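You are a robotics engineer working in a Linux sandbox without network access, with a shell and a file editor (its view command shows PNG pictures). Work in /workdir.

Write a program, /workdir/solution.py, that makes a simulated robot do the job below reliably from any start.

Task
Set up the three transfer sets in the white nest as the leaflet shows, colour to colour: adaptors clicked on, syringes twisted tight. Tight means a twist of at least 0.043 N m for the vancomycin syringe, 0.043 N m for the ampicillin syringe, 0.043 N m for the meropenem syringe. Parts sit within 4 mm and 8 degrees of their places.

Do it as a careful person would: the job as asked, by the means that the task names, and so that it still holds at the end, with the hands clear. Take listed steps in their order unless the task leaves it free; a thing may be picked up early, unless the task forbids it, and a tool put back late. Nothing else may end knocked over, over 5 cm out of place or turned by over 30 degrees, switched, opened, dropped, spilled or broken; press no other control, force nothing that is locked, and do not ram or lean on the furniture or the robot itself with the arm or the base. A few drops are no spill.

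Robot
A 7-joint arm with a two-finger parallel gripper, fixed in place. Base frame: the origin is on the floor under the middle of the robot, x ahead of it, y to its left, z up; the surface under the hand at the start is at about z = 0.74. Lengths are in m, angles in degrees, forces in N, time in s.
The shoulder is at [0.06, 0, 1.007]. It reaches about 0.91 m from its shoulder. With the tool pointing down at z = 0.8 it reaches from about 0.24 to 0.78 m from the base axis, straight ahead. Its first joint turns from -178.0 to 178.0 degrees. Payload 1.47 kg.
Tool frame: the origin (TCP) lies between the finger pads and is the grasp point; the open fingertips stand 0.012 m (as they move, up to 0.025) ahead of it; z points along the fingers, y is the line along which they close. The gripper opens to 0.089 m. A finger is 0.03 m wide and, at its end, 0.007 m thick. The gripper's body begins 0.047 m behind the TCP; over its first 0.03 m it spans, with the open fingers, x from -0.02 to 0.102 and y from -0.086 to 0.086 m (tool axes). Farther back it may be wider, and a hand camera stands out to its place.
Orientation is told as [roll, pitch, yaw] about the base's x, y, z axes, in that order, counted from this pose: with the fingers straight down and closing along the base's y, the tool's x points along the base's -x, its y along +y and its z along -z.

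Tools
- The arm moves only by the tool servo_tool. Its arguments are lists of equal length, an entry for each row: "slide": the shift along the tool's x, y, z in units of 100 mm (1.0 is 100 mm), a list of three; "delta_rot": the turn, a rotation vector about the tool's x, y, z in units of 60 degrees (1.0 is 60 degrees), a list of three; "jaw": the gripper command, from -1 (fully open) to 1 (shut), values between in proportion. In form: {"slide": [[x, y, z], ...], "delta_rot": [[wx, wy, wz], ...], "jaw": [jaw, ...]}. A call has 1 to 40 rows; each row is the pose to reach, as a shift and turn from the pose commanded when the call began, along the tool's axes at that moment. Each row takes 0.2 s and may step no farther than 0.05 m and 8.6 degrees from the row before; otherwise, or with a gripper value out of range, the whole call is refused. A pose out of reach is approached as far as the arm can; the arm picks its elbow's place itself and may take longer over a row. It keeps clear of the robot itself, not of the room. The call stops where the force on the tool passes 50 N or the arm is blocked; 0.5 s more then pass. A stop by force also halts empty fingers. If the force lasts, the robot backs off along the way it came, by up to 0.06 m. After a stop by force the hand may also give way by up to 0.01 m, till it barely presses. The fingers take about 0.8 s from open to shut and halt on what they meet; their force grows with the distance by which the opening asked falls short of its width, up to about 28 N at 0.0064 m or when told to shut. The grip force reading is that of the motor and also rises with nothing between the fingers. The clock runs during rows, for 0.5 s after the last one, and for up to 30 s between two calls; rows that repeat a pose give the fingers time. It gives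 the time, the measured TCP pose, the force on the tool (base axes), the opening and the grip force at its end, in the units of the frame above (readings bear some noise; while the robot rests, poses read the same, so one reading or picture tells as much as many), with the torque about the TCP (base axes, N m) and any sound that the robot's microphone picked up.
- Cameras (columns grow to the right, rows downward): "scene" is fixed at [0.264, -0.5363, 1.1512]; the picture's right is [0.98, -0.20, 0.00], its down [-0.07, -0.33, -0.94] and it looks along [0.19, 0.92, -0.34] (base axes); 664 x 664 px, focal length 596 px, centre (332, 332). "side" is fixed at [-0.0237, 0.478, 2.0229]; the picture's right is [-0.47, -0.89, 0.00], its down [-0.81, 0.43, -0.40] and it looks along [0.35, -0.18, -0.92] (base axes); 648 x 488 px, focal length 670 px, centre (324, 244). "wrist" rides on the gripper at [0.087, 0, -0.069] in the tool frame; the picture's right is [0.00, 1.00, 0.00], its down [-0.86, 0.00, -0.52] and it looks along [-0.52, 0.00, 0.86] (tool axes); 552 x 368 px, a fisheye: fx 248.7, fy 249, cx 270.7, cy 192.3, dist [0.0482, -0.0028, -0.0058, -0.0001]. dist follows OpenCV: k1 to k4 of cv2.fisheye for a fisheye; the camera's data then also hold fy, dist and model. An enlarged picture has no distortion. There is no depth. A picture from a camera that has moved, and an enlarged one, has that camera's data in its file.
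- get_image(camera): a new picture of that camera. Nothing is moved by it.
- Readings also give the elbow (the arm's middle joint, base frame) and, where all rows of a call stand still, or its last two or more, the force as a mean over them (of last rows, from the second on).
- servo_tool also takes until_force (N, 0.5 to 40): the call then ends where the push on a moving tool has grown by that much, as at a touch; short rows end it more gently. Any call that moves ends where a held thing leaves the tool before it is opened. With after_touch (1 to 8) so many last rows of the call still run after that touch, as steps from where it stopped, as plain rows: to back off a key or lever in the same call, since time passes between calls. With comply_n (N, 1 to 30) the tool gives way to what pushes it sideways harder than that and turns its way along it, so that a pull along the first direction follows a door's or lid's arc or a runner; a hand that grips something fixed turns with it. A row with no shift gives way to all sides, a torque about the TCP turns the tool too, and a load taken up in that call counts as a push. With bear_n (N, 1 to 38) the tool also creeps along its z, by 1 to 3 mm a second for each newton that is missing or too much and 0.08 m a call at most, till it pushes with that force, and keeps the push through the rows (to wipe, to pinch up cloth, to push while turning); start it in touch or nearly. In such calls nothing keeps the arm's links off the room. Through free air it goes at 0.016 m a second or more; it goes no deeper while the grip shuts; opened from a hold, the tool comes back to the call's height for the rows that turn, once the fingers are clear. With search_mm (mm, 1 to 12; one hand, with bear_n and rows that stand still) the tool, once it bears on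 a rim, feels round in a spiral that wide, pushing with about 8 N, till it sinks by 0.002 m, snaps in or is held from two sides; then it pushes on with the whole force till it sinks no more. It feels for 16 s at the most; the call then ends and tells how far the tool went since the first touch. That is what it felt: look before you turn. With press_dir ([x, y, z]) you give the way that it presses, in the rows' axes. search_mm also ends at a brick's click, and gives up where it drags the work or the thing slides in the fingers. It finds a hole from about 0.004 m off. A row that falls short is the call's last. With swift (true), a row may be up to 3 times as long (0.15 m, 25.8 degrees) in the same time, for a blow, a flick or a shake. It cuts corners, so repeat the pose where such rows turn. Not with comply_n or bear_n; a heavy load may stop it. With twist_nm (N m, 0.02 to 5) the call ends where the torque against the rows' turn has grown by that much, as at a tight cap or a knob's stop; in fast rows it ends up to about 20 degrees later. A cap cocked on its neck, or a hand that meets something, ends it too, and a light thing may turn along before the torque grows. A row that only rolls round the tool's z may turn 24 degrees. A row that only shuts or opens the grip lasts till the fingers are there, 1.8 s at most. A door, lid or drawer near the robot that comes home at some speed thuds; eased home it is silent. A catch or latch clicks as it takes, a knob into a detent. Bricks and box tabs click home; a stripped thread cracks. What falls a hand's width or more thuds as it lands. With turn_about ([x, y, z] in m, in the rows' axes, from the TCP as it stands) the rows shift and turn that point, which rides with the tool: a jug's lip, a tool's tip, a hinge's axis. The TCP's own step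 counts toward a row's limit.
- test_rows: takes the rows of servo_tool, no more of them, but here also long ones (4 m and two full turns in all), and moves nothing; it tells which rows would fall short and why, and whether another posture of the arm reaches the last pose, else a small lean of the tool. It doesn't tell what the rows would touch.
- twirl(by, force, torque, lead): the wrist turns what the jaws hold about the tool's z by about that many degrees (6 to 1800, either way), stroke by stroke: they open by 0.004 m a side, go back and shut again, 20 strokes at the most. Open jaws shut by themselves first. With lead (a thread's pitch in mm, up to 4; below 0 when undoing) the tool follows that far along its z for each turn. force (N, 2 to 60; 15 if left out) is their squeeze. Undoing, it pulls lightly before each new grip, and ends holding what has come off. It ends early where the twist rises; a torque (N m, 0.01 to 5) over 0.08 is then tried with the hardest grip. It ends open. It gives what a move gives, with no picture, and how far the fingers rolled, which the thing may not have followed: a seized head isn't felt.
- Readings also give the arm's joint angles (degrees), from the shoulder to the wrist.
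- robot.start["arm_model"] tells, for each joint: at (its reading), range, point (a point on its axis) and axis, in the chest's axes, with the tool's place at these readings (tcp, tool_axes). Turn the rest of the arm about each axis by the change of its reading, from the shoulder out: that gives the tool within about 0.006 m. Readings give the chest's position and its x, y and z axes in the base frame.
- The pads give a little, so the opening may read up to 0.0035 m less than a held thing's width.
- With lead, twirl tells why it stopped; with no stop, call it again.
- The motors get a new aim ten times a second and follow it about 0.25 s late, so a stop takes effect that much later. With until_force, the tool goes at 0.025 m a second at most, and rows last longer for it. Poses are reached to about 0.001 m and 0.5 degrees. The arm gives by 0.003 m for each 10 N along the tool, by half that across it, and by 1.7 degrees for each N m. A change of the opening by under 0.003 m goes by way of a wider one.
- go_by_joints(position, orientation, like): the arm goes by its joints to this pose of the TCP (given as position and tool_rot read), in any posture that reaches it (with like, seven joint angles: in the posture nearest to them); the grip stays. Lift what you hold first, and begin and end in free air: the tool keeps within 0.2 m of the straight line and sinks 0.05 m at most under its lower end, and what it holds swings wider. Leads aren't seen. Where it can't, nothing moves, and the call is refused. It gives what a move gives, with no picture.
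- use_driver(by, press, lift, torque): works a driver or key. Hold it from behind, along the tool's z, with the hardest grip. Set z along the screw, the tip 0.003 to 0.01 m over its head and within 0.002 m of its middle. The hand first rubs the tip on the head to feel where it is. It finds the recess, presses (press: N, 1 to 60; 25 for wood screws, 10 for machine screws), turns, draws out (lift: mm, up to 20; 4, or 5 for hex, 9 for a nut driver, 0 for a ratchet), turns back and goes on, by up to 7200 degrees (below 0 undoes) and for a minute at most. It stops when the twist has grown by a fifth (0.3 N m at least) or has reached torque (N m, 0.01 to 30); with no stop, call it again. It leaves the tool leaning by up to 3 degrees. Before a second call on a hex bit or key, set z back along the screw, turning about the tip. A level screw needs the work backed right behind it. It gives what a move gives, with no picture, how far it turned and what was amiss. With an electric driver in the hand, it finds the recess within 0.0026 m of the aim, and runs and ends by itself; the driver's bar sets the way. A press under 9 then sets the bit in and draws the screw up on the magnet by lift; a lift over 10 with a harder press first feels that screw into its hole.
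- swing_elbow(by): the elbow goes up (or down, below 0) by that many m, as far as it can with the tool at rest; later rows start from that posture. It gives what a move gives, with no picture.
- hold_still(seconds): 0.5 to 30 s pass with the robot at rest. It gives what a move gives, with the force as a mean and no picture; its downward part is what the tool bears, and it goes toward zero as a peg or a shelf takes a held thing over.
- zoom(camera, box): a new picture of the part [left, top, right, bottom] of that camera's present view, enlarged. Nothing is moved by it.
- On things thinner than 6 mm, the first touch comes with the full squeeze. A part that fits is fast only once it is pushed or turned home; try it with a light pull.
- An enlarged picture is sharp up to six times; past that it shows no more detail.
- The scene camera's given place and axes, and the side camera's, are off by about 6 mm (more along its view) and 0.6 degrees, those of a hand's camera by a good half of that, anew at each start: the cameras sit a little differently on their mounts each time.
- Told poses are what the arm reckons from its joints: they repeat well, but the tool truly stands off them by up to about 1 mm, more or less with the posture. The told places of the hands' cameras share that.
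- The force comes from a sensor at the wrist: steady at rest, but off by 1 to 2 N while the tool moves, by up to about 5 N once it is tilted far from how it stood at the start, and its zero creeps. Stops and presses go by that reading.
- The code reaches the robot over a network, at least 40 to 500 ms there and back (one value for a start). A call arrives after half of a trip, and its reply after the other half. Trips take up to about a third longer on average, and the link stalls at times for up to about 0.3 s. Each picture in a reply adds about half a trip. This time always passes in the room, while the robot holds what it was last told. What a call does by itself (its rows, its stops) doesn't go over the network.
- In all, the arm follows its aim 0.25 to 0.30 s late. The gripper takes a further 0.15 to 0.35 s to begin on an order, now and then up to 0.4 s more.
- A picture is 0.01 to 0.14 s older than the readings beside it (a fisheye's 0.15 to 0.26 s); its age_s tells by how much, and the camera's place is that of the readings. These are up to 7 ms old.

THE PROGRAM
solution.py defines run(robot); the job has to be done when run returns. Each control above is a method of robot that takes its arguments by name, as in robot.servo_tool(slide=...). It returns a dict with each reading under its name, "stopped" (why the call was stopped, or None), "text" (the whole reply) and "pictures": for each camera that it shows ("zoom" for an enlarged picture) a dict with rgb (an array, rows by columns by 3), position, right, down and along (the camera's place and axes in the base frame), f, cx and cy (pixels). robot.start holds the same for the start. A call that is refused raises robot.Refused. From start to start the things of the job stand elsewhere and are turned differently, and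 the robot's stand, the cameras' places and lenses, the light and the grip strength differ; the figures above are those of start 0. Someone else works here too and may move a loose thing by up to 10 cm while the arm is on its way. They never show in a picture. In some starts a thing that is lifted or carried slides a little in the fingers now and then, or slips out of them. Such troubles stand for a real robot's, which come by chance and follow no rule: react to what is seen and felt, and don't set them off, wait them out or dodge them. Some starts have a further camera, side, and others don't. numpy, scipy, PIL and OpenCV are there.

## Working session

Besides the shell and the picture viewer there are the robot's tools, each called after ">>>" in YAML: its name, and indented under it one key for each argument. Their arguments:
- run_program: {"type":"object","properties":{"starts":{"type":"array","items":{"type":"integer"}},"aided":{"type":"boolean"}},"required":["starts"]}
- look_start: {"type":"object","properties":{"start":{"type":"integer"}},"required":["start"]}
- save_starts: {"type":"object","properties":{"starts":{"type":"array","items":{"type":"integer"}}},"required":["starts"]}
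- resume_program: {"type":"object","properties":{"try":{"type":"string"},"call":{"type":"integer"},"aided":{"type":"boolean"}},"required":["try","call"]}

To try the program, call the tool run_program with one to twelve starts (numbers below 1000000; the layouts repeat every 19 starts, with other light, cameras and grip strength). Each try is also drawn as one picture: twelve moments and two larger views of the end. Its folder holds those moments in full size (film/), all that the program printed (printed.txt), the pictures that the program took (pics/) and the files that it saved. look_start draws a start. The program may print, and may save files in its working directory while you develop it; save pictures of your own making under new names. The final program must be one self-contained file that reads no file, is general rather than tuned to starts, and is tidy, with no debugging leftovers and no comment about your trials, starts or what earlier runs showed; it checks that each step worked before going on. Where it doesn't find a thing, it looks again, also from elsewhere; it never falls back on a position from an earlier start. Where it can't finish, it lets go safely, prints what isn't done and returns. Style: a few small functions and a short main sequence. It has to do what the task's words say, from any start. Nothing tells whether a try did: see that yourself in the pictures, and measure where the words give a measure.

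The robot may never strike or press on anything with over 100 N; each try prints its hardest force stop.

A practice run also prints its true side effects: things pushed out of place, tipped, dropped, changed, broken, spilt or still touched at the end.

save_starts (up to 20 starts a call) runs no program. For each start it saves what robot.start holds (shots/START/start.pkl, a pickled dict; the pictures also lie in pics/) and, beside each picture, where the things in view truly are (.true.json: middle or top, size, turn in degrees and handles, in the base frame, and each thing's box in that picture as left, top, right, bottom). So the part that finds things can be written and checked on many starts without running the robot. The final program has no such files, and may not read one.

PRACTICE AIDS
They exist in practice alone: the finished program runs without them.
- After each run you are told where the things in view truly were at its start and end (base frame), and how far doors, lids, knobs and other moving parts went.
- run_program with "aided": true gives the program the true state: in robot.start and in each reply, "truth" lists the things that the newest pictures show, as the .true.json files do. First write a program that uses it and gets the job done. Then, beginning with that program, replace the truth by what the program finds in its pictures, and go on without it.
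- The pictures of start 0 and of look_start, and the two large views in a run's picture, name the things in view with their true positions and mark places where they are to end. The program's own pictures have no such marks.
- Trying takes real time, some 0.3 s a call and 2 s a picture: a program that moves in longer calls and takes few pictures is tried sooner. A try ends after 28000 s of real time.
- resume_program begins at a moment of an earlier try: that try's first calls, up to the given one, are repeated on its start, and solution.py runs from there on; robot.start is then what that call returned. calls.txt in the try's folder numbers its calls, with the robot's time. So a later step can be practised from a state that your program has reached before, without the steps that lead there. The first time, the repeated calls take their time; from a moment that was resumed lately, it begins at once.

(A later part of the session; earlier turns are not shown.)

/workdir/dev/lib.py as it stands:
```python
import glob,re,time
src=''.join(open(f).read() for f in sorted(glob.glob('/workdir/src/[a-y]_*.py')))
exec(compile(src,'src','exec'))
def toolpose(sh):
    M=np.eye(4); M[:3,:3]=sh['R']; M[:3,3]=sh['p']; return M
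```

```bash
cd /workdir; cat src/e_plan.py src/f_look.py
```

```text
# ---------------------------------------------------------------- what stands where, and what the hand can reach

ROLLS = np.arange(0, 360, 15)
HOVER = pose((0, 0, -0.07))
SPARE = 0.014
DETOUR = 10
Grasp = collections.namedtuple("Grasp", "cost tool held width")

# Ways to hold a part: (height of the held point, its depth beyond the TCP, width, slants of the hand, cost).
# A syringe held above FLANGE_ZONE has the pads along the sides of its flange.
GRIPS = {
    "vial": [(44, 12, 42, range(0, 106, 15), 0), (44, 18, 42, (45, 60, 120), 0.5)],
    "adaptor": [(24, 18.5, 15, [0], 0), (25, 21, 15, (10, 20, 30), 0.2), (9, 19, 29, [0], 0.4), (10, 20, 29, (10, 20), 0.4),
                (8, 17, 29, range(60, 121, 15), 0)],
    "syringe": [(87, 10, 21, (0, 10, 20, 30), 0), (55, 10, 21, (45, 60), 0.3), (64, 10, 21, [60], 0.3),
                (55, 17, 21, [90], 0.3), (55, 21, 21, (70, 110), 0.3), (28, 21, 21, (70, 90, 110), 0.5)],
}
FLANGE_ZONE = 70
BELOW = {"adaptor": "vial", "syringe": "adaptor"}

# Heights of a part's foot over the table (mm): on the rim of its seat, loosely in it, and home.
ON_RIM = {"vial": 31, "adaptor": 84, "syringe": 111}
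LOOSE = {"vial": 11, "adaptor": 79.5, "syringe": 106}
SEATED = {"vial": 11, "adaptor": 74, "syringe": 103}


def hand_points(opening):
    boxes = hand_boxes(opening)
    return np.concatenate([box_points(*box, 10 if i < 4 else 17 if i < 13 else 35) for i, box in enumerate(boxes)])


def part_points(kind):
    height, radius = np.array(PROFILE[kind]).T
    rings = [ring(np.interp(h, height, radius), h, range(0, 360, 45)) for h in np.linspace(0, height[-1], 11)]
    return np.concatenate(rings + [grid([-18, 18], [-10.5, 10.5], [FLANGE])] * (kind == "syringe")) * MM


def anchor(kind, where):
    return where[:3, 3] + ANCHOR[kind] * MM * where[:3, 2]


def hold(height, depth, slant):
    """The tool's pose in the frame of the part that it holds."""
    return pose(height * MM * UP, x=180, y=slant) @ pose(-depth * MM * UP)


def spun(where, angles):
    return np.array([where @ pose(z=angle) for angle in angles])


def centred(held):
    """A part's pose in the tool's frame once the closing fingers have centred and squared it."""
    square = pose(held[:3, 3] * [1, 0, 1], y=pitch(held))
    return square @ pose(z=bearing(square[:3, :3].T @ held[:3, 0]))


def levelled(where):
    """The same place of a round part, with its y level."""
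    return pose(where[:3, 3], z=bearing(where[:3, 2]), y=lean(where))


def free_arc(costs, start):
    """How far the hand can turn on from one of a ring of poses, up to half a turn."""
    ahead = np.isfinite(np.roll(costs, -start))[:13]
    return 15 * (np.cumprod(ahead).sum() - 1)


class Bench:
    """The known things on the table, and the choice of hand poses among them."""

    def __init__(self, arm):
        self.arm, self.fixtures, self.parts = arm, {}, {}
        self.ground = [arm.tool[:3, 3]]

    def hole(self, colour):
        return apply(self.fixtures["nest"], HOLES[[colour]] * MM * [1, 1, 0])[0]

    def home(self, key, heights=SEATED):
        """A part's pose in the finished set."""
        return pose(self.hole(key[1]) + heights[key[0]] * MM * UP, z=bearing(self.fixtures["nest"][:3, 0]))

    def seat(self, key):
        """A part's pose when it is set loosely into the hole, or on the part below it as that stands now."""
        where, below = self.home(key, LOOSE), (BELOW.get(key[0]), key[1])
        if below in self.parts:
            where[:2, 3] = (self.parts[below] @ pose(length(below[0]) * UP))[:2, 3]
        return where

    def in_nest(self, key):
        return np.linalg.norm(self.parts[key][:2, 3] - self.hole(key[1])[:2]) < 0.009 and lean(self.parts[key]) < 45

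    def stack(self, colour):
        return [key for key in self.parts if key[1] == colour and self.in_nest(key)]

    def is_home(self, key):
        above = (self.parts[key] - self.home(key))[2, 3]
        return self.in_nest(key) and -0.003 < above < (0.0055 if key[0] == "syringe" else 0.003) and lean(self.parts[key]) < 12

    def askew(self, key):
        """How far a part's middle is beside its place."""
        return np.linalg.norm((centre(key[0], self.parts[key]) - self.hole(key[1]))[:2])

    def move_nest(self, nest):
        """Note a new pose of the nest; the parts in it go along."""
        for key in [key for key in self.parts if self.in_nest(key)]:
            self.parts[key] = nest @ np.linalg.inv(self.fixtures["nest"]) @ self.parts[key]
        self.fixtures["nest"] = nest

    def clearance(self, points, ignore=()):
        """How far points are from the table, the robot's column and pole, and the known things."""
        gaps = [points[..., 2] - TABLE, np.maximum(np.linalg.norm(points[..., :2], axis=-1) - 0.14, points[..., 2] - 1.05),
                np.linalg.norm(points[..., :2] - POLE, axis=-1) - 0.045]
        gaps += [fixture_distance(kind, where, points) - (0.008 if kind == "leaflet" else 0)
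                 for kind, where in self.fixtures.items()]
        gaps += [part_distance(key[0], where, points) - 0.003 for key, where in self.parts.items() if key not in ignore]
        return np.minimum.reduce(gaps)

    def room(self, tools, joints, points, ignore=()):
        """For each tool pose, the least clearance of these hand points and of the forearm."""
        links = self.arm.forward(joints)[1]
        forearm = np.linspace(links[:, 3], links[:, 5], 5, axis=1)
        hand = [self.clearance(apply(tools[i:i + 100], points), ignore).min(1) for i in range(0, len(tools), 100)]
        return np.minimum(np.concatenate(hand), self.clearance(forearm, ignore).min(1) - 0.065)

    def cost(self, tools, opening, ignore=(), ways_in=()):
        """How awkward each tool pose is, coming through the poses in `ways_in`; infinite where it can't be done."""
        total = np.zeros(len(tools))
        for poses in [tools, *ways_in]:
            left = np.flatnonzero(np.isfinite(total))
            if not len(left):
                break
            joints, fine = self.arm.solve(poses[left])
            total[left[~fine]] = np.inf
            if fine.any():
                left, joints = left[fine], joints[fine]
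                room = self.room(poses[left], joints, hand_points(opening), ignore)
                total[left] += np.where(room > 0.001, ramp(room, 0.012, 0) + 0.001 * np.abs(joints[:, 6])
                                        + 0.3 * ramp(joints[:, 3], 45, 30) + 0.3 * (1 + poses[left, 2, 2]), np.inf)
        return total

    def grasps(self, key, nudge=(0, 0)):
        """The ways to take a part, cheapest first, with the best roll of the hand for each grip."""
        kind, where, found = key[0], self.parts[key], []
        ignore = self.stack(key[1]) if self.in_nest(key) else [key]
        for height, depth, width, slants, extra in GRIPS[kind]:
            aligned = kind == "syringe" and height > FLANGE_ZONE
            places = spun(where, (0, 180)) if aligned else spun(levelled(where), ROLLS + nudge[0])
            slants = sorted({sign * slant + nudge[1] for slant in slants for sign in (1, -1)})
            tools = places @ np.array([hold(height, depth, slant) for slant in slants])[:, None]
            costs = np.full(tools.shape[:2], np.inf)
            down = tools[..., 2, 2] < -0.4
            costs[down] = self.cost(tools[down], width * MM + SPARE, ignore, [tools[down] @ HOVER])
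            for row, options, slant in zip(costs, tools, slants):
                if np.isfinite(row.min()):
                    tool = options[row.argmin()]
                    found.append(Grasp(row.min() + extra + abs(slant) / 50, tool, centred(np.linalg.inv(tool) @ where), width * MM))
        return sorted(found, key=lambda grasp: grasp.cost)

    def placing(self, key, held, width):
        """The cost and the best pose for seating a part that is held so, and how far it can be turned there."""
        places = spun(self.seat(key), -ROLLS)
        tools = shifted(places, (SEATED[key[0]] - LOOSE[key[0]]) * MM * UP) @ np.linalg.inv(held)
        costs = self.cost(tools, width + SPARE, [key, *self.stack(key[1])], [shifted(tools, 0.05 * UP), tools @ HOVER])
        arcs = np.array([free_arc(costs, i) for i in range(len(ROLLS))]) * (key[0] == "syringe" and lean(held) > 145)
        best = (costs - arcs / 180).argmin()
        return costs[best], places[best], arcs[best]

    def choose_grasp(self, key, nudges=1):
        """The best way to take a part and its cost, which is DETOUR higher if the part can't be seated so."""
        best = None, np.inf
        for nudge in [(0, 0), *RANDOM.uniform(-7, 7, (nudges - 1, 2))]:
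            for grasp in self.grasps(key, nudge)[:8]:
                total = grasp.cost + min(self.placing(key, grasp.held, grasp.width)[0], DETOUR + 9 * ramp(lean(grasp.held), 120, 60))
                best = min(best, (grasp, total), key=lambda pair: pair[1])
            if best[0] is not None:
                break
        return best

    def seat_blocked(self, key):
        """Whether a part can't be seated even if it is held in the best way."""
        height, depth, width = GRIPS[key[0]][0][:3]
        return all(self.placing(key, np.linalg.inv(hold(height, depth, slant)), width * MM)[0] == np.inf for slant in (0, 15, 30))

    def free_spots(self):
        """Points well apart on the known part of the table, the roomiest and handiest first."""
        hull = cv2.convexHull(np.array(self.ground, np.float32)[:, :2].copy())
        spots = np.array([p for p in table_points(0.015) if cv2.pointPolygonTest(hull, p[:2], True) > -0.01])
        gaps = np.minimum.reduce([fixture_distance(k, w, spots) for k, w in self.fixtures.items()]
                                 + [part_distance(k[0], w, spots + 0.02 * UP) for k, w in self.parts.items()])
        merit = 4 * np.minimum(gaps, 0.1) - np.abs(np.linalg.norm((spots - SHOULDER)[:, :2], axis=1) - 0.52)
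        chosen = []
        for spot in spots[gaps > 0.025][np.argsort(-merit[gaps > 0.025])]:
            if all(np.linalg.norm(spot - other) > 0.04 for other in chosen):
                chosen.append(spot)
        return chosen[:14]

    def parking(self, key, held, width, avoid):
        """A free pose for a held part, away from the points in `avoid`, from which it is easy to take again."""
        body, options = part_points(key[0]), []
        for slant in (180, 90):
            tilt = np.sign(pitch(held)) * slant - pitch(held)
            turned = np.array([pose(z=roll, x=180, y=tilt) @ held for roll in ROLLS])
            turned[:, :3, 3] -= apply(turned, np.array([length(key[0]) / 2 * UP]))[:, 0]
            turned[:, 2, 3] -= apply(turned[0], body)[:, 2].min()
            for spot in self.free_spots():
                places = shifted(turned, spot)
                tools = shifted(places, 0.003 * UP) @ np.linalg.inv(held)
                costs = self.cost(tools, width + SPARE, [key], [tools @ HOVER]) + (places[:, :2, 2] * unit(spot[:2])).sum(1)
                costs[self.clearance(apply(places, body) + 0.005 * UP, [key]).min(1) < 0.004] = np.inf
                costs += sum(5 * ramp(np.linalg.norm((spot - point)[:2]), 0.15, 0.05) for point in avoid)
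                options += [(costs[i] + 3 * (slant == 90), places[i]) for i in np.argsort(costs)[:1 + 2 * (slant == 90)]]
        best = np.inf, None
        for cost, where in sorted(options, key=lambda option: option[0])[:24]:
            if cost < best[0] and np.isfinite(cost):
                self.parts[key] = where
                best = min(best, (cost + min(self.choose_grasp(key)[1], 30), where), key=lambda pair: pair[0])
                del self.parts[key]
        return best[1]

    def vantages(self, point, count, distance, ignore=()):
        """Hand poses that see a point from directions as different as can be."""
        outward = bearing(point - SHOULDER)
        tools = np.array([pose(point, z=outward, y=-slant) @ pose(z=roll, x=180) @ pose(-distance * UP)
                          for slant in (0, 20, 40, 55) for roll in ROLLS[::2]])
        costs = self.cost(tools, 0.06, ways_in=[shifted(tools, -0.01 * UP)]) / 2 + np.repeat([0, 0.1, 0.3, 0.5], len(ROLLS) // 2)
        rays = unit(apply(tools, self.arm.lens)[:, 0] - point)
        hidden = self.clearance(point + rays[:, None] * np.arange(0.03, 0.16, 0.01)[:, None], ignore).min(1)
        costs += 1.5 * ramp(hidden, 0.015, 0) + ramp(rays[:, 2], 0.87, 1)
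        chosen = []
        while len(chosen) < count and np.isfinite(costs.min()):
            chosen.append(tools[costs.argmin()])
            costs = costs + 2 * ramp(rays @ rays[costs.argmin()], 0.7, 1)
        if not chosen:
            raise Trouble("there is no place to look from")
        return chosen

    def risk(self, path, points):
        """How closely a way through joint postures passes the known things; infinite if it touches them."""
        joints = np.concatenate([np.linspace(a, b, int(np.abs(b - a).max() / 4) + 12) for a, b in zip(path, path[1:])])
        tools = self.arm.forward(joints)[0]
        room = self.room(tools, joints, points)
        if room.min() < min(0.003, room[0], room[-1]) - 0.001:
            return np.inf
        steps = np.linalg.norm(np.diff(apply(tools, points[::40]), axis=0), axis=2).max(1)
        return ramp(room[1:], 0.03, 0) ** 2 @ steps + 0.006 * len(path)

    def travel(self, goal, load=None):
        """Swing to a hand pose by the clearest way, going by raised postures if need be."""
        arm = self.arm
        end = arm.solve(goal[None])[0][0]
        points = hand_points(arm.opening) if load is None else np.concatenate([hand_points(arm.opening), load])
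        for _ in range(4):
            vias = []
            for tool, joints in ((arm.tool, arm.joints), (goal, end)):
                raised, fine = arm.solve(np.array([shifted(tool, 0.05 * UP), shifted(tool, 0.11 * UP), tool @ HOVER]))
                folded = np.array([joints[0], -11, 0, 112, 0, 79, joints[6]])
                vias.append([[]] + [[q] for q in raised[fine]] + [[folded]] + [[q, folded] for q in raised[fine][:1]])
            best = np.inf, None
            for stops in sorted((out + back[::-1] for out in vias[0] for back in vias[1]), key=len):
                if 0.006 * (len(stops) + 2) < best[0]:
                    best = min(best, (self.risk([arm.joints, *stops, end], points), stops), key=lambda pair: pair[0])
            if np.isfinite(best[0]):
                for stop in best[1]:
                    arm.swing(arm.forward(stop[None])[0][0], stop)
                return arm.swing(goal, end)
            arm.move(shifted(arm.tool, 0.04 * UP))
        raise Trouble("there is no clear way for the arm")


# ---------------------------------------------------------------- looking

PARTS = list(itertools.product(KINDS, range(3)))
SURE = 0.45


def name(key):
    return f"{COLOURS[key[1]]} {key[0]}"


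class Eyes(Bench):
    """Keeps the picture of the bench up to date with the cameras."""

    def __init__(self, robot):
        super().__init__(Arm(robot))
        self.robot, self.white, self.wide, self.mount = robot, None, None, np.zeros(6)
        self.doubts, self.unsure = collections.defaultdict(list), []

    def view(self, picture, tool, opening):
        return View(picture | {"position": apply(tool, self.arm.lens)[0]}, self.white, self.mount, tool, opening)

    def close_up(self, points, margin=18):
        """An enlarged wrist view that takes in these points, and so many pixels round them."""
        arm, size = self.arm, self.wide.rgb.shape[1::-1]
        arm.rest()
        at = self.wide.project(apply(self.wide.tool @ np.linalg.inv(arm.tool), points))
        box = np.concatenate([np.clip(at.min(0) - margin, 0, np.subtract(size, 40)), np.clip(at.max(0) + margin, 40, size)])
        return self.view(self.robot.zoom(camera="wrist", box=box.astype(int).tolist())["pictures"]["zoom"], arm.tool, arm.opening)

    def view_of(self, key, where, margin=18):
        return self.close_up(apply(where, part_points(key[0])), margin)

    def view_of_nest(self, load=()):
        """A view of the nest, leaving out what the parts in it and the points of `load` hide."""
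        nest = self.fixtures["nest"]
        covers = [apply(where, part_points(key[0]) * [1.1, 1.1, 1]) for key, where in self.parts.items() if self.in_nest(key)]
        return self.close_up(apply(nest, grid([-112, 0, 112], [-39, 39], [31]) * MM), 10).without(covers + list(load))

    def look_round(self, point, count, distance, look, ignore=()):
        """What `look` gives from each of several sides of a point."""
        self.arm.grip(0.06)
        seen = []
        for tool in self.vantages(point, count, distance, ignore):
            self.travel(tool)
            seen.append(look())
        return seen

    def work_bearings(self, attempt):
        """Directions from the shoulder that span the work, as the fixed camera shows it; wider at later attempts."""
        picture = self.robot.get_image(camera="scene")["pictures"]["scene"]
        views = [View(picture, table_colour([picture]), np.zeros(6))]
        nest = self.fixtures["nest"] if "nest" in self.fixtures else find_fixture("nest", views)
        board = self.fixtures["board"] if "board" in self.fixtures else find_fixture("board", views, nest)
        if nest is None or board is None or attempt % 2 and len(self.fixtures) < 3:
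            ends = bearing(self.ground[0] - SHOULDER) + np.array([-80, 80])
        else:
            ends = bearing(np.array([nest, board])[:, :3, 3] - SHOULDER)
            ends += np.sign(ends[1] - ends[0]) * (np.array([-5, 25]) + np.array([-1, 1]) * (0, 7, 20, 35)[attempt % 4])
        ends = ends.clip(*JOINT_LIMITS[0] + [2, -2])
        return np.linspace(*ends, max(4, int(np.ptp(ends) / 24) + 1))

    def overview(self, bearings):
        """Wide wrist views from three arcs over the table."""
        arm, shots = self.arm, []
        if abs(bearings[-1] - arm.joints[0]) < abs(bearings[0] - arm.joints[0]):
            bearings = bearings[::-1]
        for radius, slant, angles in ((0.43, 50, bearings), (0.5, 20, bearings[::-1]), (0.36, 8, bearings)):
            for angle in angles:
                tool = pose(SHOULDER + radius * heading(angle) + 1.06 * UP, z=angle, x=180, y=slant)
                if not arm.solve(tool[None])[1][0]:
                    continue
                self.travel(tool)
                arm.grip(0)
                arm.rest()
                shots.append((self.robot.get_image(camera="wrist")["pictures"]["wrist"], arm.tool, arm.opening))
        if self.white is None:
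            self.white = table_colour([shot[0] for shot in shots])
        self.wide = self.view(*shots[0])
        return [self.view(*shot).without_cloths() for shot in shots]

    def measure_nest(self, hand):
        """Measure the nest from three sides; the first time, that also shows how the camera sits on the hand."""
        rough, first = self.fixtures["nest"], not self.mount.any()
        views = self.look_round(rough[:3, 3] + 0.031 * UP, 3, 0.16 if first else 0.24, self.view_of_nest)
        nest = fit("nest", rough, views, (8, 8, 0, 0, 0, 3), hand=hand * first)
        print("   nest support", round(edge_support("nest", nest, views), 2))  # DEBUG
        if edge_support("nest", nest, views) < (0.7 if first else SURE):
            self.mount *= not first
            raise Trouble("the nest is not where it seemed to be")
        self.move_nest(nest)

    def track_nest(self, views):
        """Follow the nest if it has been nudged."""
        before = self.fixtures["nest"]
        starts = [before @ pose(shift) for shift in [0 * UP, *(0.006 * heading(np.arange(45, 360, 90)))]]
        fits = [fit("nest", start, views, (3, 3, 0, 0, 0, 1.5)) for start in starts]
        nest = max(fits, key=lambda where: edge_votes("nest", where, views).sum())
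        votes, former = edge_votes("nest", nest, views), edge_votes("nest", before, views)
        print("   nest votes", round(votes.sum()), round(former.sum()), len(votes), ((nest - before)[:2, 3] / MM).round(1))  # DEBUG
        if (0.5 - votes).sum() > 20:
            raise Trouble("the nest has moved")
        if (votes - 0.7).sum() > 20 and votes.mean() > former.mean() + 0.25:
            self.move_nest(nest)

    def find_loose(self, views):
        """Find the parts that are not known to be in the nest."""
        self.parts = {key: where for key, where in self.parts.items() if self.is_home(key)}

        def free(points):
            gaps = [fixture_distance(kind, self.fixtures[kind], points) for kind in ("nest", "leaflet")]
            return np.minimum.reduce(gaps + [part_distance(key[0], w, points) for key, w in self.parts.items()]) > 0.006

        self.parts |= find_parts([key for key in PARTS if key not in self.parts], views, free, self.fixtures["nest"], self.doubts)

    def review(self, key):
        """Find out, from the top down, how much of a set is in the nest up to this part."""
        keys = [(kind, key[1]) for kind in KINDS[:KINDS.index(key[0]) + 1]]
        self.parts |= {key: self.home(key) for key in keys}
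        points = np.concatenate([apply(self.parts[key], part_points(key[0])) for key in keys])
        views = self.look_round(anchor(key[0], self.parts[key]), 2, 0.11, lambda: self.close_up(points), self.stack(key[1]))
        for key in keys[::-1]:
            self.parts[key], backing = measure_part(key, self.home(key), views, 3)
            print("   review", key, round(backing, 2))  # DEBUG
            if backing > SURE and self.in_nest(key):
                return {key: self.parts[key]}
            del self.parts[key]
        return {}

    def survey(self, attempt, troubled):
        """Find the fixtures and the parts; `troubled` is the part that was being worked on, if any."""
        views = self.overview(self.work_bearings(attempt))
        found = {kind: find_fixture(kind, views) for kind in ("board", "leaflet", "nest")}
        if "nest" in self.fixtures and found["nest"] is not None:
            self.move_nest(found["nest"])
        self.fixtures |= {kind: where for kind, where in found.items() if where is not None}
        if len(self.fixtures) < 3:
            raise Trouble("the nest, the board or the leaflet was not found")
        self.find_loose(views)
        self.measure_nest(views[::2])
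        topmost = self.review(troubled) if troubled else {}
        self.find_loose(views)
        self.parts |= topmost
        self.unsure = [key for key, where in self.parts.items() if lean(where) > 20 and not self.in_nest(key)]
        if len(self.ground) == 1:
            self.ground += [where[:3, 3] for where in self.parts.values()]
            self.ground += [p for where in self.fixtures.values() for p in apply(where, grid([-0.1, 0.1], [-0.04, 0.04], [0]))]

    def inspect(self, key):
        """Look at a part from two sides and measure it, and the nest too if the part is in there."""
        rough, nested = self.parts[key], self.in_nest(key)
        for margin in (18, 70):
            views, nest_views = zip(*self.look_round(
                anchor(key[0], rough), 2, 0.11, lambda: (self.view_of(key, rough, margin), nested and self.view_of_nest()),
                self.stack(key[1]) if nested else [key]))
            if nested:
                self.track_nest(nest_views)
            where, backing = measure_part(key, rough, views)
            print("   backing", key, round(backing, 2))  # DEBUG
            if backing > SURE:
                self.parts[key] = where
                return list(views)
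        self.doubts[key].append(anchor(key[0], self.parts.pop(key)))
        raise Trouble(f"the {name(key)} is not where it was thought to be")
```

```bash
cd /workdir; cat src/g_job.py src/z_debug.py
```

```text
# ---------------------------------------------------------------- the job

TIGHT = 0.08
ATTEMPTS = 6


class Job(Eyes):
    """Taking and fitting."""

    def __init__(self, robot):
        super().__init__(robot)
        self.key = self.held = self.width = self.origin = self.current = None
        self.done, self.tightened, self.steps = set(), collections.Counter(), 0

    def in_hand(self):
        return self.arm.tool @ self.held

    def holding(self):
        if self.arm.opening < 0.003:
            self.key = None
        return self.key is not None

    def take(self, key, grasp, views):
        """Take a part and lift it, after a last look from just above; tells whether it was still there."""
        arm, where = self.arm, self.parts[key]
        arm.grip(grasp.width + SPARE)
        self.travel(grasp.tool @ HOVER)
        last = self.view_of(key, where)
        now = refit(key, [where], views + [last], (2, 2, 2, 4, 4, 4 * (key[0] == "syringe")))[0]
        print("   hover", round(support(key, now, [last]), 2))  # DEBUG
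        if support(key, now, [last]) < SURE:
            self.inspect(key)
            now = where
            if np.abs((self.parts[key] - where)[:3] @ [[0, 0], [0, 0], [0, length(key[0])], [1, 1]]).max() > 0.002:
                return False
            arm.grip(grasp.width + SPARE)
            self.travel(grasp.tool @ HOVER)
        self.parts[key] = self.origin = now
        self.close_on(key, now @ np.linalg.inv(where) @ grasp.tool, grasp.width)
        arm.move(shifted(arm.tool, 0.05 * UP))
        return True

    def close_on(self, key, tool, width):
        arm = self.arm
        arm.move(tool @ pose(-0.035 * UP))
        arm.move(tool, 0.005, until_force=5)
        if np.linalg.norm(arm.tool[:3, 3] - tool[:3, 3]) < 0.003:
            arm.free_force = arm.force
            arm.grip(0)
            if abs(arm.opening - width) < 0.004:
                self.key, self.width, self.held = key, width, centred(np.linalg.inv(arm.tool) @ self.parts.pop(key))
                return
            arm.grip(width + SPARE)
        print("   no hold", (arm.tool - tool)[:3, 3] / MM, arm.opening)  # DEBUG
        arm.move(arm.tool @ HOVER)
        raise Trouble(f"the fingers did not get hold of the {name(key)}")

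    def let_go(self):
        """Open the fingers and draw the hand back along them."""
        arm = self.arm
        self.parts[self.key], self.key = self.in_hand(), None
        arm.grip(self.width + SPARE)
        clear = arm.tool @ HOVER
        arm.move(clear)
        if np.linalg.norm((arm.tool - clear)[:3, 3]) > 0.02:
            raise Trouble("the hand could not draw back")

    def check_hold(self):
        """See that the part is still in the fingers and how it sits there; tells whether it has swung."""
        arm, key, before = self.arm, self.key, self.held
        if not self.holding():
            raise Trouble(f"the {name(key)} slipped out")
        self.held = measure_held(key, arm.tool, before, [self.view_of(key, self.in_hand(), 24)])
        return before[:3, 2] @ self.held[:3, 2] < np.cos(np.radians(4))

    def carry(self, plan, height):
        """Bring the held part to this height over the pose that `plan` gives, and plan anew if it swings."""
        for _ in range(3):
            where, *more = plan()
            self.travel(shifted(where, height * UP) @ np.linalg.inv(self.held), apply(self.held, part_points(self.key[0])))
            if not self.check_hold():
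                break
        return where, *more

    def lower(self, where, free_height):
        """Bring the held part down toward a pose until it touches."""
        arm = self.arm
        arm.settle(shifted(where, free_height * UP) @ np.linalg.inv(self.held))
        arm.free_force = arm.force
        arm.move(shifted(arm.tool, -(free_height + 0.01) * UP), 0.003, until_force=3)

    def above(self, where):
        return (self.in_hand() - where)[2, 3]

    def park(self, avoid=()):
        """Put the held part down at a free place, or else back where it was."""
        def plan():
            where = self.parking(self.key, self.held, self.width, avoid)
            return [self.origin if where is None else where]

        self.lower(*self.carry(plan, 0.06), 0.015)
        self.let_go()

    def insert(self):
        """Set the held part loosely into its seat; tells how far the hand can turn from there."""
        arm, key, kind = self.arm, self.key, self.key[0]
        rim = (ON_RIM[kind] - LOOSE[kind]) * MM

        def plan():
            cost, where, arc = self.placing(key, self.held, self.width)
            if not np.isfinite(cost) or abs(arm.opening - self.width) > 0.003:
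                raise Trouble(f"the {name(key)} can't be seated as it is held")
            return where, arc

        for _ in range(2):
            where, arc = self.carry(plan, rim + 0.03)
            views = [self.view_of_nest([apply(self.in_hand(), part_points(kind) * [1.1, 1.1, 1])])]
            nests = [self.fixtures["nest"], fit("nest", self.fixtures["nest"], views, (1, 1, 0, 0, 0, 0.5))]
            if min((0.35 - edge_votes("nest", nest, views)).sum() for nest in nests) > 20:
                raise Trouble("the nest has moved")
            self.lower(where, rim + 0.008)
            if abs(self.above(where)) > 0.0018 and self.check_hold():
                arm.move(shifted(arm.tool, 0.03 * UP))
                continue
            print("   touch gap", self.above(where))  # DEBUG
            if self.above(where) > 0.0018:
                arm.press([arm.tool] * 3, 8, sink=0.05, search_mm=4)
                arm.unload()
                print("   search gap", self.above(where), (self.in_hand() - where)[:2, 3])  # DEBUG
            if -0.006 < self.above(where) < (0.006 if kind == "vial" else 0.0025) or kind == "syringe" and self.caught():
                return arc
            arm.move(shifted(arm.tool, 0.03 * UP))
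        raise Trouble(f"the {name(key)} did not go into its place")

    def caught(self):
        """Whether the held syringe's thread has caught: a short lift then takes the set along."""
        arm, down = self.arm, self.arm.tool
        points = np.concatenate([apply(self.parts[kind, self.key[1]], np.concatenate(circles(PROFILE[kind]))[:, :3] * MM)
                                 for kind in KINDS[:2]])
        before = self.close_up(points)
        arm.move(shifted(down, 0.008 * UP), 0.004)
        after = self.close_up(points)
        points = points[before.maps[before.pixels(points) + (SEEN,)] > 0]
        stays, follows = (np.abs(before.rgb[before.pixels(points)] - after.rgb[after.pixels(points + rise)]).mean()
                          for rise in (0, (arm.tool - down)[:3, 3]))
        print("   caught", stays, follows)  # DEBUG
        if follows < 0.8 * stays:
            arm.move(down, 0.002, until_force=3)
        return follows < 0.8 * stays

    def click(self):
        """Press the held adaptor onto its vial."""
        arm, key = self.arm, self.key
        heard = arm.press([arm.tool] * 12, 22, sink=0.006).get("heard")
        print("   click", heard, self.above(self.home(key)), arm.force - arm.free_force)  # DEBUG
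        arm.unload()
        print("   unloaded", self.above(self.home(key)), arm.force - arm.free_force)  # DEBUG
        if not heard and self.above(self.home(key)) > 0.007:
            arm.move(shifted(arm.tool, 0.03 * UP))
            raise Trouble(f"the {name(key)} did not click")

    def flange_turn(self, where):
        """How far a syringe has to turn clockwise for its flange to lie along the nest, as in the leaflet."""
        return (bearing(where[:3, 0]) - bearing(self.fixtures["nest"][:3, 0]) + 4) % 180 - 4

    def stroke(self, arc, force):
        """Set the held syringe straight and turn it clockwise while pressing it down; tells the twist at the end."""
        arm, before, left = self.arm, self.arm.moment[2], self.flange_turn(self.in_hand())
        angle = max(min(arc + 4, left + 180 * (left < 4), 166 - arm.joints[6]), 0) * (arc > 0)
        straight = pose(self.hole(self.key[1]), z=bearing(self.in_hand()[:3, 0])) @ pose((self.in_hand()[2, 3] - TABLE) * UP)
        turning = spun(straight, -np.linspace(0, angle, int(angle / 8) + 2)) @ np.linalg.inv(self.held)
        arm.press(between(arm.tool, turning[0], 5) + list(turning), force)
        twist = arm.moment[2] - before - np.cross((self.in_hand() - arm.tool)[:3, 3], arm.force - arm.free_force)[2]
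        print("   stroke", round(angle), force, "twist", round(twist, 3), arm.force - arm.free_force, arm.reply["stopped"], (self.in_hand() - straight)[:3, 3] / MM)  # DEBUG
        arm.unload()
        return twist

    def twist_grasp(self, key):
        """The hold on a seated syringe that gives the longest stroke: (tool pose, width, angle)."""
        places = spun(pose(self.home(key)[:3, 3], z=bearing(self.parts[key][:3, 0])), -ROLLS)
        best = -np.inf, None
        for slant in (0, 10, 20, 30):
            tools = places @ hold(87, 10, slant)
            costs = self.cost(tools, 0.05, self.stack(key[1]), [tools @ HOVER])
            for i in range(0, len(ROLLS), 6):
                arc, tool = free_arc(costs, i), self.parts[key] @ pose(z=-ROLLS[i]) @ hold(87, 10, slant)
                value = min(arc, 90) + arc / 8 - slant - 10 * (i % 12 > 0) if arc > 0 else -np.inf
                best = max(best, (value, (tool, 0.036 if i % 12 else 0.021, arc)), key=lambda pair: pair[0])
        return best[1]

    def tighten(self, key):
        """Twist a seated syringe, stroke by stroke, until it is tight and its flange lies along the nest."""
        twists = []
        for _ in range(20):
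            grasp = self.twist_grasp(key)
            if grasp is None:
                return self.make_room(key, self.hole(key[1]))
            tool, width, arc = grasp
            self.arm.grip(width + SPARE)
            self.travel(tool @ HOVER)
            self.close_on(key, tool, width)
            twists.append(self.stroke(arc, 16))
            self.let_go()
            if sum(twist for twist in twists if twist > 0.05) > TIGHT and self.flange_turn(self.parts[key]) < 4:
                self.tightened[key] += 1
                return
        raise Trouble(f"the {name(key)} does not get tight")

    def make_room(self, key, point):
        """Move the loose part nearest to a point that the hand can't get at."""
        gaps = {other: np.linalg.norm(where[:2, 3] - point[:2]) for other, where in self.parts.items()
                if other != key and not self.is_home(other)}
        for other in sorted(gaps, key=gaps.get):
            if gaps[other] < 0.2 and self.grasps(other):
                views = self.inspect(other)
                grasp = self.choose_grasp(other, 12)[0]
                if grasp and self.take(other, grasp, views):
                    self.park([point])
                return
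        raise Trouble(f"the {name(key)} can't be reached")

    def bring(self, key, views):
        """Take a part and seat it, or prepare the way for that."""
        grasp, cost = self.choose_grasp(key, 12)
        print("   grasp", key, round(cost, 2), grasp and (round(180 - lean(grasp.held)), grasp.width))  # DEBUG
        if grasp is None:
            return self.make_room(key, centre(key[0], self.parts[key]))
        if cost > DETOUR and self.seat_blocked(key):
            return self.make_room(key, self.hole(key[1]))
        if not self.take(key, grasp, views):
            return
        if cost > DETOUR:
            return self.park()
        arc = self.insert()
        if key[0] == "adaptor":
            self.click()
        if key[0] == "syringe":
            self.stroke(arc, 6)
        self.let_go()

    def advance(self, key):
        """Look at a part and do the next thing that it needs."""
        views = self.inspect(key)
        if not self.is_home(key):
            self.tightened[key] = 0
            self.bring(key, views)
        elif key[0] == "syringe" and self.tightened[key] < (3 if self.askew(key) > 0.0027 else 1):
            self.done -= {("syringe", colour) for colour in range(3)}
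            self.tighten(key)
        else:
            self.done.add(key)

    def next_part(self):
        """The next part of the leaflet's present step: the one begun, else one for a far hole, else the easiest."""
        def rank(key):
            if self.is_home(key):
                return 2 if self.tightened[key] else 0, 0
            far = np.linalg.norm((self.hole(key[1]) - SHOULDER)[:2]) - 0.67
            cost = self.choose_grasp(key)[1]
            return 1, min(cost, 5) - 200 * max(far, 0) + 99 * np.isinf(cost)

        self.done = {key for key in self.done if key in self.parts and self.is_home(key)}
        self.done |= {(BELOW[kind], colour) for kind, colour in self.parts if kind in BELOW and self.is_home((kind, colour))}
        left = [key for key in PARTS if key not in self.done]
        seen = [key for key in left if key[0] == left[0][0] and key in self.parts]
        if not seen:
            self.current = left[0]
            raise Trouble(f"the {name(left[0])} was not found")
        return self.current if self.current in seen and self.in_nest(self.current) else min(seen, key=rank)

    def work(self):
        while self.unsure:
            self.inspect(self.unsure.pop())
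        while len(self.done) < len(PARTS) and self.steps < 80:
            self.current, self.steps = self.next_part(), self.steps + 1
            self.advance(self.current)

    def withdraw(self):
        """Put down whatever is still held, and take the hand away from the work."""
        arm = self.arm
        try:
            if self.holding():
                self.park()
            self.travel(pose(SHOULDER + 0.42 * heading(arm.joints[0]) + 1.07 * UP, z=arm.joints[0], x=180))
        except (Trouble, self.robot.Refused):
            if self.holding():
                arm.move(shifted(arm.tool, (TABLE - arm.tool[2, 3]) * UP), 0.01, until_force=3)
                self.let_go()


def run(robot):
    job = Job(robot)
    job.arm.move(shifted(job.arm.tool, max(1.07 - job.arm.tool[2, 3], 0) * UP))
    for attempt in range(ATTEMPTS):
        try:
            if job.holding():
                job.park()
            job.survey(attempt, job.current)
            job.work()
            break
        except (Trouble, robot.Refused) as trouble:
            print(f"Looking again: {trouble}.")
    job.withdraw()
    left = [name(key) for key in PARTS if key not in job.done]
    print("Not done: " + ", ".join(left) if left else "All three sets are fitted and tight.")

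# ---- development wrapper (not part of the final program)
import builtins, pickle, time, traceback
_log = open('log.txt', 'w', buffering=1)
_state = {'truth': {}, 'n': 0, 'clock': 0, 'job': None, 'pics': 0}
np.set_printoptions(precision=4, suppress=True, linewidth=200)
def print(*a):
    builtins.print(f"[{_state['n']} {_state['clock']}s p{_state['pics']}]", *a, file=_log)
    if str(a[0]).startswith(('All', 'Not', 'real')): builtins.print(_state['n'], *a)
class _Proxy:
    def __init__(s, r): s._r = r; s.start = r.start; s.Refused = r.Refused
    def __getattr__(s, n):
        def call(**k):
            try: rep = getattr(s._r, n)(**k)
            except s.Refused as e:
                print('     REFUSED', n, e, {a: np.round(b, 3) for a, b in k.items() if a in ('position', 'orientation', 'like')}, 'from', _state['job'].arm.joints, _state['job'].arm.tool[:3, 3]); raise
            if 'out of reach' in rep['text'] or 'search_mm' in k: print('     TEXT', ' | '.join(l for l in rep['text'].split('\n') if not l.startswith(('clock', 'position', 'tool_rot', 'force', 'mom', 'gr', 'elbow', 'chest', 'joints allow')))[:500])
            _state['n'] += 1; _state['clock'] = rep.get('clock', _state['clock'])
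            for t in rep.get('truth') or []: _state['truth'][t['name']] = dict(t, n=_state['n'])
            if (rep.get('stopped') and not (k.get('until_force') == 3 and 'as much as' in rep['stopped'])) or rep.get('heard') or 'out of reach' in rep['text']: print('     *', n, str(rep.get('stopped'))[:110], rep.get('heard'), rep.get('force'), 'REACH' * ('out of reach' in rep['text']))
            if n in ('get_image', 'zoom'):
                pic = dict(list(rep['pictures'].values())[0]); pic['rgb'] = cv2.imencode('.png', pic['rgb'])[1]; j = _state['job']
                stack = [f.name for f in traceback.extract_stack()]
                with open('shots.pk', 'ab') as f: pickle.dump(dict(pic=pic, tool=j.arm.tool, w=j.arm.opening, truth=rep.get('truth'), n=_state['n'], stack=stack[-6:-1], white=j.white, mount=j.mount.copy(), parts=dict(j.parts), fixtures=dict(j.fixtures), key=j.key, held=j.held, cur=_state.get('cur')), f)
                _state['pics'] += 1
            return rep
        return call
def _true(key):
    n = {'vial': 'open %s vial', 'syringe': '%s syringe'}.get(key[0]); n = n % ('vancomycin', 'ampicillin', 'meropenem')[key[1]] if n else COLOURS[key[1]] + ' vial adaptor'
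    return _state['truth'].get(n)
def _err(key, W):
    t = _true(key)
    if t is None or W is None: return ''
    d = (W[:3, 3] + W[:3, 2] * PROFILE[key[0]][-1][0] / 2000 - t['centre']) * 1000
    return f"{key[0][0]}{key[1]} err {d.round(1)} lean {lean(W):.1f}/{t['tilt']}" + (f" yaw {(bearing(W[:3, 0]) - t['yaw'] + 90) % 180 - 90:.0f}" if key[0] == 'syringe' else '') + (f" (old {t['n']})" if t['n'] < _state['n'] - 25 else '')
def _nest(s):
    t = _state['truth'].get('vial nest'); w = s.fixtures['nest']
    return '' if t is None else f"nest err {((w[:2, 3] - t['centre'][:2]) * 1000).round(1)} yaw {(bearing(w[:3, 0]) - t['yaw'] + 90) % 180 - 90:.1f} at {np.round(t['centre'][:2], 4)}"
def _wrap(name, after):
    f = getattr(Job, name)
    def g(self, *a, **k):
        if name == 'view_of': _state['cur'] = a
        r = f(self, *a, **k); after(self, *a); return r
    setattr(Job, name, g)
_wrap('view_of', lambda s, *a: None)
_wrap('survey', lambda s, *a: print('  SURVEY mount', s.mount, 'nest', s.fixtures['nest'][:2, 3], round(bearing(s.fixtures['nest'][:3, 0]), 2), _state['truth'].get('vial nest', {}).get('centre'), _state['truth'].get('vial nest', {}).get('yaw'), '\n   ' + '\n   '.join(_err(k, w) for k, w in s.parts.items())))
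_wrap('inspect', lambda s, k: print('  INSPECT', _err(k, s.parts[k])))
_wrap('take', lambda s, k, *a: print('  TAKEN', _err(k, s.arm.tool @ s.held), 'w', s.arm.opening, 'held', s.held[:3, 3], round(lean(s.held), 1)) if s.key else print('  NOT TAKEN', k))
_wrap('park', lambda s, *a: print('  PARKED'))
_wrap('measure_nest', lambda s, *a: print('  NEST', _nest(s)))
_wrap('move_nest', lambda s, *a: print('   moved', _nest(s)))
_wrap('check_hold', lambda s: print('  HOLD', _err(s.key, s.arm.tool @ s.held), 'q', s.arm.joints))
_init = Job.__init__
def _i(self, r): _state['job'] = self; _init(self, r)
Job.__init__ = _i
_run = run
def run(robot):
    t0 = time.time()
    try: _run(_Proxy(robot))
    finally: print(f'real {time.time() - t0:.0f} cpu {time.process_time():.0f}')
```

```bash
cd /workdir; ls runs | tail -30; for r in runs/027_*; do echo == $r; grep -E "stroke|click" $r/log.txt | cut -c1-170 | tail -40 | grep -E "stroke" | awk '{printf "%s/%s/%s ", $5,$6,$8} END {print ""}'; done
```

```text
019_start28
019_start29
020_start0
021_start22
022_start22
023_start21
023_start28
023_start29
023_start30
023_start31
023_start32
023_start33
023_start34
023_start35
023_start37
024_start30
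025_start37
026_start37
027_start20
027_start21
027_start27
027_start28
027_start30
027_start31
027_start32
027_start33
027_start34
027_start35
027_start36
027_start37
== runs/027_start20
124/6/0.023 41/16/0.046 154/16/0.127 26/16/0.024 169/6/0.083 12/16/0.028 169/16/0.054 11/16/0.012 169/16/0.168 11/16/0.111 0/6/0.041 21/16/0.003 180/16/-0.001 180/16/0.019 180/16/0.1 
== runs/027_start21
105/6/0.01 180/16/-0.001 180/16/0.1 135/6/0.011 179/16/0.0 180/16/0.09 135/6/0.001 180/16/0.012 180/16/0.1 
== runs/027_start27
180/6/0.0 181/16/0.012 180/16/0.129 165/6/0.021 180/16/0.03 180/16/0.118 180/6/0.062 180/16/0.011 180/16/0.129 
== runs/027_start28
34/6/-0.011 116/16/-0.054 94/16/-0.059 86/16/-0.057 94/16/-0.034 87/16/0.022 94/16/0.052 86/16/0.046 94/16/0.062 86/16/0.044 165/6/0.02 180/16/0.01 180/16/0.089 165/6/0.001 180/16/0.008 180/16/0.109 
== runs/027_start30
105/6/0.011 180/16/0.0 180/16/0.09 135/6/0.001 180/16/0.0 180/16/0.13 135/6/0.001 180/16/0.01 180/16/0.11 
== runs/027_start31

== runs/027_start32
90/6/-0.001 180/16/-0.001 180/16/0.06 180/16/0.099 45/6/-0.02 180/16/0.01 180/16/0.009 180/16/0.099 0/6/0.011 178/16/0.009 180/16/0.019 180/16/0.119 
== runs/027_start33
49/6/0.003 124/16/-0.004 7/16/0.003 79/16/0.006 94/16/-0.028 8/16/-0.034 79/16/0.053 94/16/0.095 7/16/0.064 15/6/0.007 169/16/0.01 11/16/0.011 169/16/0.01 11/16/0.009 169/16/0.119 11/16/0.069 15/6/0.02 169/16/0.01 11/16/-0.012 169/16/0.02 11/16/0.021 169/16/0.078 12/16/0.1 
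== runs/027_start34
105/6/0.0 180/16/-0.001 180/16/0.089 0/6/-0.014 60/16/0.012 180/16/0.01 180/16/0.009 180/16/0.11 0/6/0.026 151/16/0.011 180/16/0.0 180/16/0.11 
== runs/027_start35
15/6/-0.0 169/16/-0.01 10/16/0.01 169/16/-0.002 11/16/-0.0 169/16/0.061 11/16/0.111 15/6/0.01 169/16/0.01 11/16/0.011 169/16/0.01 11/16/0.01 169/16/0.099 11/16/0.089 15/6/0.01 169/16/-0.001 11/16/0.0 169/16/0.001 11/16/0.001 169/16/0.111 11/16/0.08 
== runs/027_start36
105/6/0.009 180/16/0.01 180/16/0.14 135/6/-0.011 180/16/0.001 180/16/0.101 135/6/0.001 180/16/0.001 180/16/0.071 180/16/0.12 
== runs/027_start37
15/6/0.02 169/16/0.011 11/16/0.01 169/16/-0.001 11/16/0.011 169/16/0.109 11/16/0.12 30/6/0.0 154/16/0.012 26/16/0.021 154/16/0.023 26/16/0.021 154/16/0.089 26/16/0.14 0/6/-0.016 154/16/-0.009 26/16/0.001 154/16/0.011 26/16/0.01 154/16/0.1 26/16/0.11 
```

```bash
cd /workdir; cat dev/sim.py; cat dev/sim2.py; cat dev/lg.sh dev/ev.sh
```

```text
from lib import *
import lib,pickle,sys
np.set_printoptions(precision=3,suppress=True,linewidth=200)
LOG=[]
lib.print=lambda *a:None
lib.refit=lambda key,starts,*a,**k:(starts[0],1)
lib.support=lambda *a:1
lib.edge_votes=lambda *a:np.ones(100)
lib.fit=lambda k,w,*a,**kw:w
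class Robot:
    Refused=KeyError
    def __init__(s,n): s.start=pickle.load(open(f'/workdir/shots/{n}/start.pkl','rb'))
    def hold_still(s,**k): return s.start
class FakeArm(Arm):
    def rest(s): pass
    def at(s,goal):
        q,ok=s.solve(goal[None]); s.tool=goal.copy(); s.joints=q[0]
        if not ok[0] and (np.linalg.norm(s.forward(q)[0][0,:3,3]-goal[:3,3])>0.003 or abs(q[0,6])>172): LOG.append('!reach')
    def move(s,goal,step=0,until_force=0):
        s.at(shifted(goal,0.01*UP) if until_force==3 else goal)
    def swing(s,goal,j): s.at(goal); s.swings+=1
    def grip(s,o): s.opening=o or s.job.next_width
    def press(s,goals,force,sink=0,**k):
        for g in goals[::3]: s.at(g)
        s.at(shifted(goals[-1],-0.0055*UP*(force==22))); return {'heard':'snap'}
    def unload(s): pass
lib.Arm=FakeArm
class Sim(Job):
    def view_of(s,*a): pass
    def view_of_nest(s,*a): pass
    def check_hold(s): return False
    def inspect(s,key):
        for t in s.vantages(anchor(key[0],s.parts[key]),2,0.11,s.stack(key[1]) if s.in_nest(key) else [key]): s.arm.opening=0.06; s.travel(t)
        return []
    def close_on(s,key,tool,width):
        s.next_width=width; Job.close_on(s,key,tool,width)
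    def take(s,key,g,v): LOG.append(f'{key[0][0]}{key[1]}:{180-lean(g.held):.0f}'); return Job.take(s,key,g,v)
    def park(s,*a): Job.park(s,*a); LOG.append('park')
    def stroke(s,arc,f):
        a=bearing(s.in_hand()[:3,0]); Job.stroke(s,arc,f); d=(a-bearing(s.in_hand()[:3,0])+1)%360-1
        s.turn[s.key]+=d; LOG.append(f'~{d:.0f}'); return 0.1*(s.turn[s.key]>520)
L=pickle.load(open('/workdir/dev/layouts.pk','rb'))
def make(n):
    J=Sim(Robot(n)); J.arm.job=J; J.arm.swings=0; J.arm.reply={'stopped':None}; J.turn=collections.Counter(); J.fixtures,J.parts=dict(L[n][0]),dict(L[n][1])
    for k,w in J.parts.items():
        if lean(w)<8: J.parts[k]=pose(w[:3,3],z=bearing(w[:3,0]))
        low=lowest(k[0],J.parts[k][:3,3],J.parts[k][:3,2]); J.parts[k]=shifted(J.parts[k],(np.clip(low,TABLE,TABLE+0.006)-low)*UP)
    J.ground+=[w[:3,3] for w in J.parts.values()]+[p for w in J.fixtures.values() for p in apply(w,grid([-0.1,0.1],[-0.04,0.04],[0]))]
    J.arm.at(pose(SHOULDER+0.4*heading(bearing(J.fixtures['nest'][:3,3]-SHOULDER))+1.06*UP,z=bearing(J.fixtures['nest'][:3,3]-SHOULDER),x=180))
    return J
def go(J,tag):
    LOG.clear(); t0=time.time(); res='ok'
    try: J.work(); res='ok' if len(J.done)==9 else 'STEPS'
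    except Trouble as e: res='TROUBLE '+str(e)
    print(tag,res,f'{time.time()-t0:.0f}s',J.arm.swings,' '.join(LOG)[:260],flush=True)
if __name__=='__main__':
    for n in map(int,sys.argv[1:]): go(make(n),n)
from sim import *
def drop(n,seed):
    rng=np.random.default_rng(seed); J=make(n); kind=KINDS[seed%3]; key=(kind,int(rng.integers(3)))
    for k in PARTS:
        if KINDS.index(k[0])<KINDS.index(kind) or (k[0]==kind and k!=key and rng.random()<0.5):
            J.parts[k]=J.home(k); J.done.add(k); J.tightened[k]=1
    a,b=J.parts.pop(key)[:3,3],J.hole(key[1])
    for _ in range(300):
        p=a+(b-a)*rng.random()+rng.normal(size=3)*0.05; t={'vial':90,'adaptor':rng.choice([107,107,0]),'syringe':89}[kind]
        W=pose(z=rng.uniform(0,360),y=t)@pose(z=90); W[:3,3]=p*[1,1,0]-centre(kind,W)*[1,1,0]
        W[2,3]+=TABLE-lowest(kind,W[:3,3],W[:3,2])
        if J.clearance(apply(W,part_points(kind))+0.001*UP).min()>-0.002 and np.linalg.norm((p-SHOULDER)[:2])>0.3: break
    J.parts[key]=W
    for k in PARTS:
        if k!=key and k not in J.done and KINDS.index(k[0])>=KINDS.index(kind): pass
    def work():
        while key not in J.done and J.steps<12 and not J.is_home(key):
            J.steps+=1; J.advance(key)
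        if J.is_home(key): J.done=set(PARTS)
    J.work=work
    go(J,f'{n} {seed} {key} at {centre(kind,W)[:2]} lean {t} gap {J.clearance(apply(W,part_points(kind))*[1,1,0]+0.76*UP,[key]).clip(0,0.02).min()/MM:.0f}')
if __name__=='__main__':
    for seed in range(int(sys.argv[1]),int(sys.argv[2])): drop(sorted(L)[seed//3%len(L)],seed)
# usage: lg.sh run [from] [to]
awk -v a=${2:-0} -v b=${3:-99999} '{ if (substr($1,1,1)=="[") n=substr($1,2)+0; if (n>=a && n<=b) print }' /workdir/runs/$1/log.txt | grep -vE '\] (nest|board|leaflet|vial|adaptor|syringe) [0-9-]|^   [vas][0-2] err|^ *$' | sed -E 's/ [0-9.]+s p([0-9]+)\] +/ p\1 /; s/np.float64//g; s/([0-9]\.[0-9]{4})[0-9]+/\1/g; s/\.([0-9]{2})[0-9]{2}\b( |$)/.\1&/;  s/ +/ /g; s/\[ /[/g; s/ \]/]/g' | sed -E 's/\.[0-9]{2}(\.[0-9]{4})/\1/' | cut -c2-190
# notable events of runs
for r in "$@"; do echo == $r; sh /workdir/dev/lg.sh $r | grep -E 'Looking|REFUSED|TEXT|thud|crash|search gap|caught|no hold|NOT TAKEN|PARKED|moved nest|left the|backing .* 0\.[0-5]|hover 0\.[0-4]|hover -|in hand 0\.[0-3]|touch gap (-0.00[2-9]|-0.0[1-9]|0.00[2-9]|0.0[1-9])|grasp .* (inf|[1-9][0-9]\.)|click None|stopped in' | awk '!(/moved nest/ && $1<60)' | cut -c1-${W:-150}; done
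```

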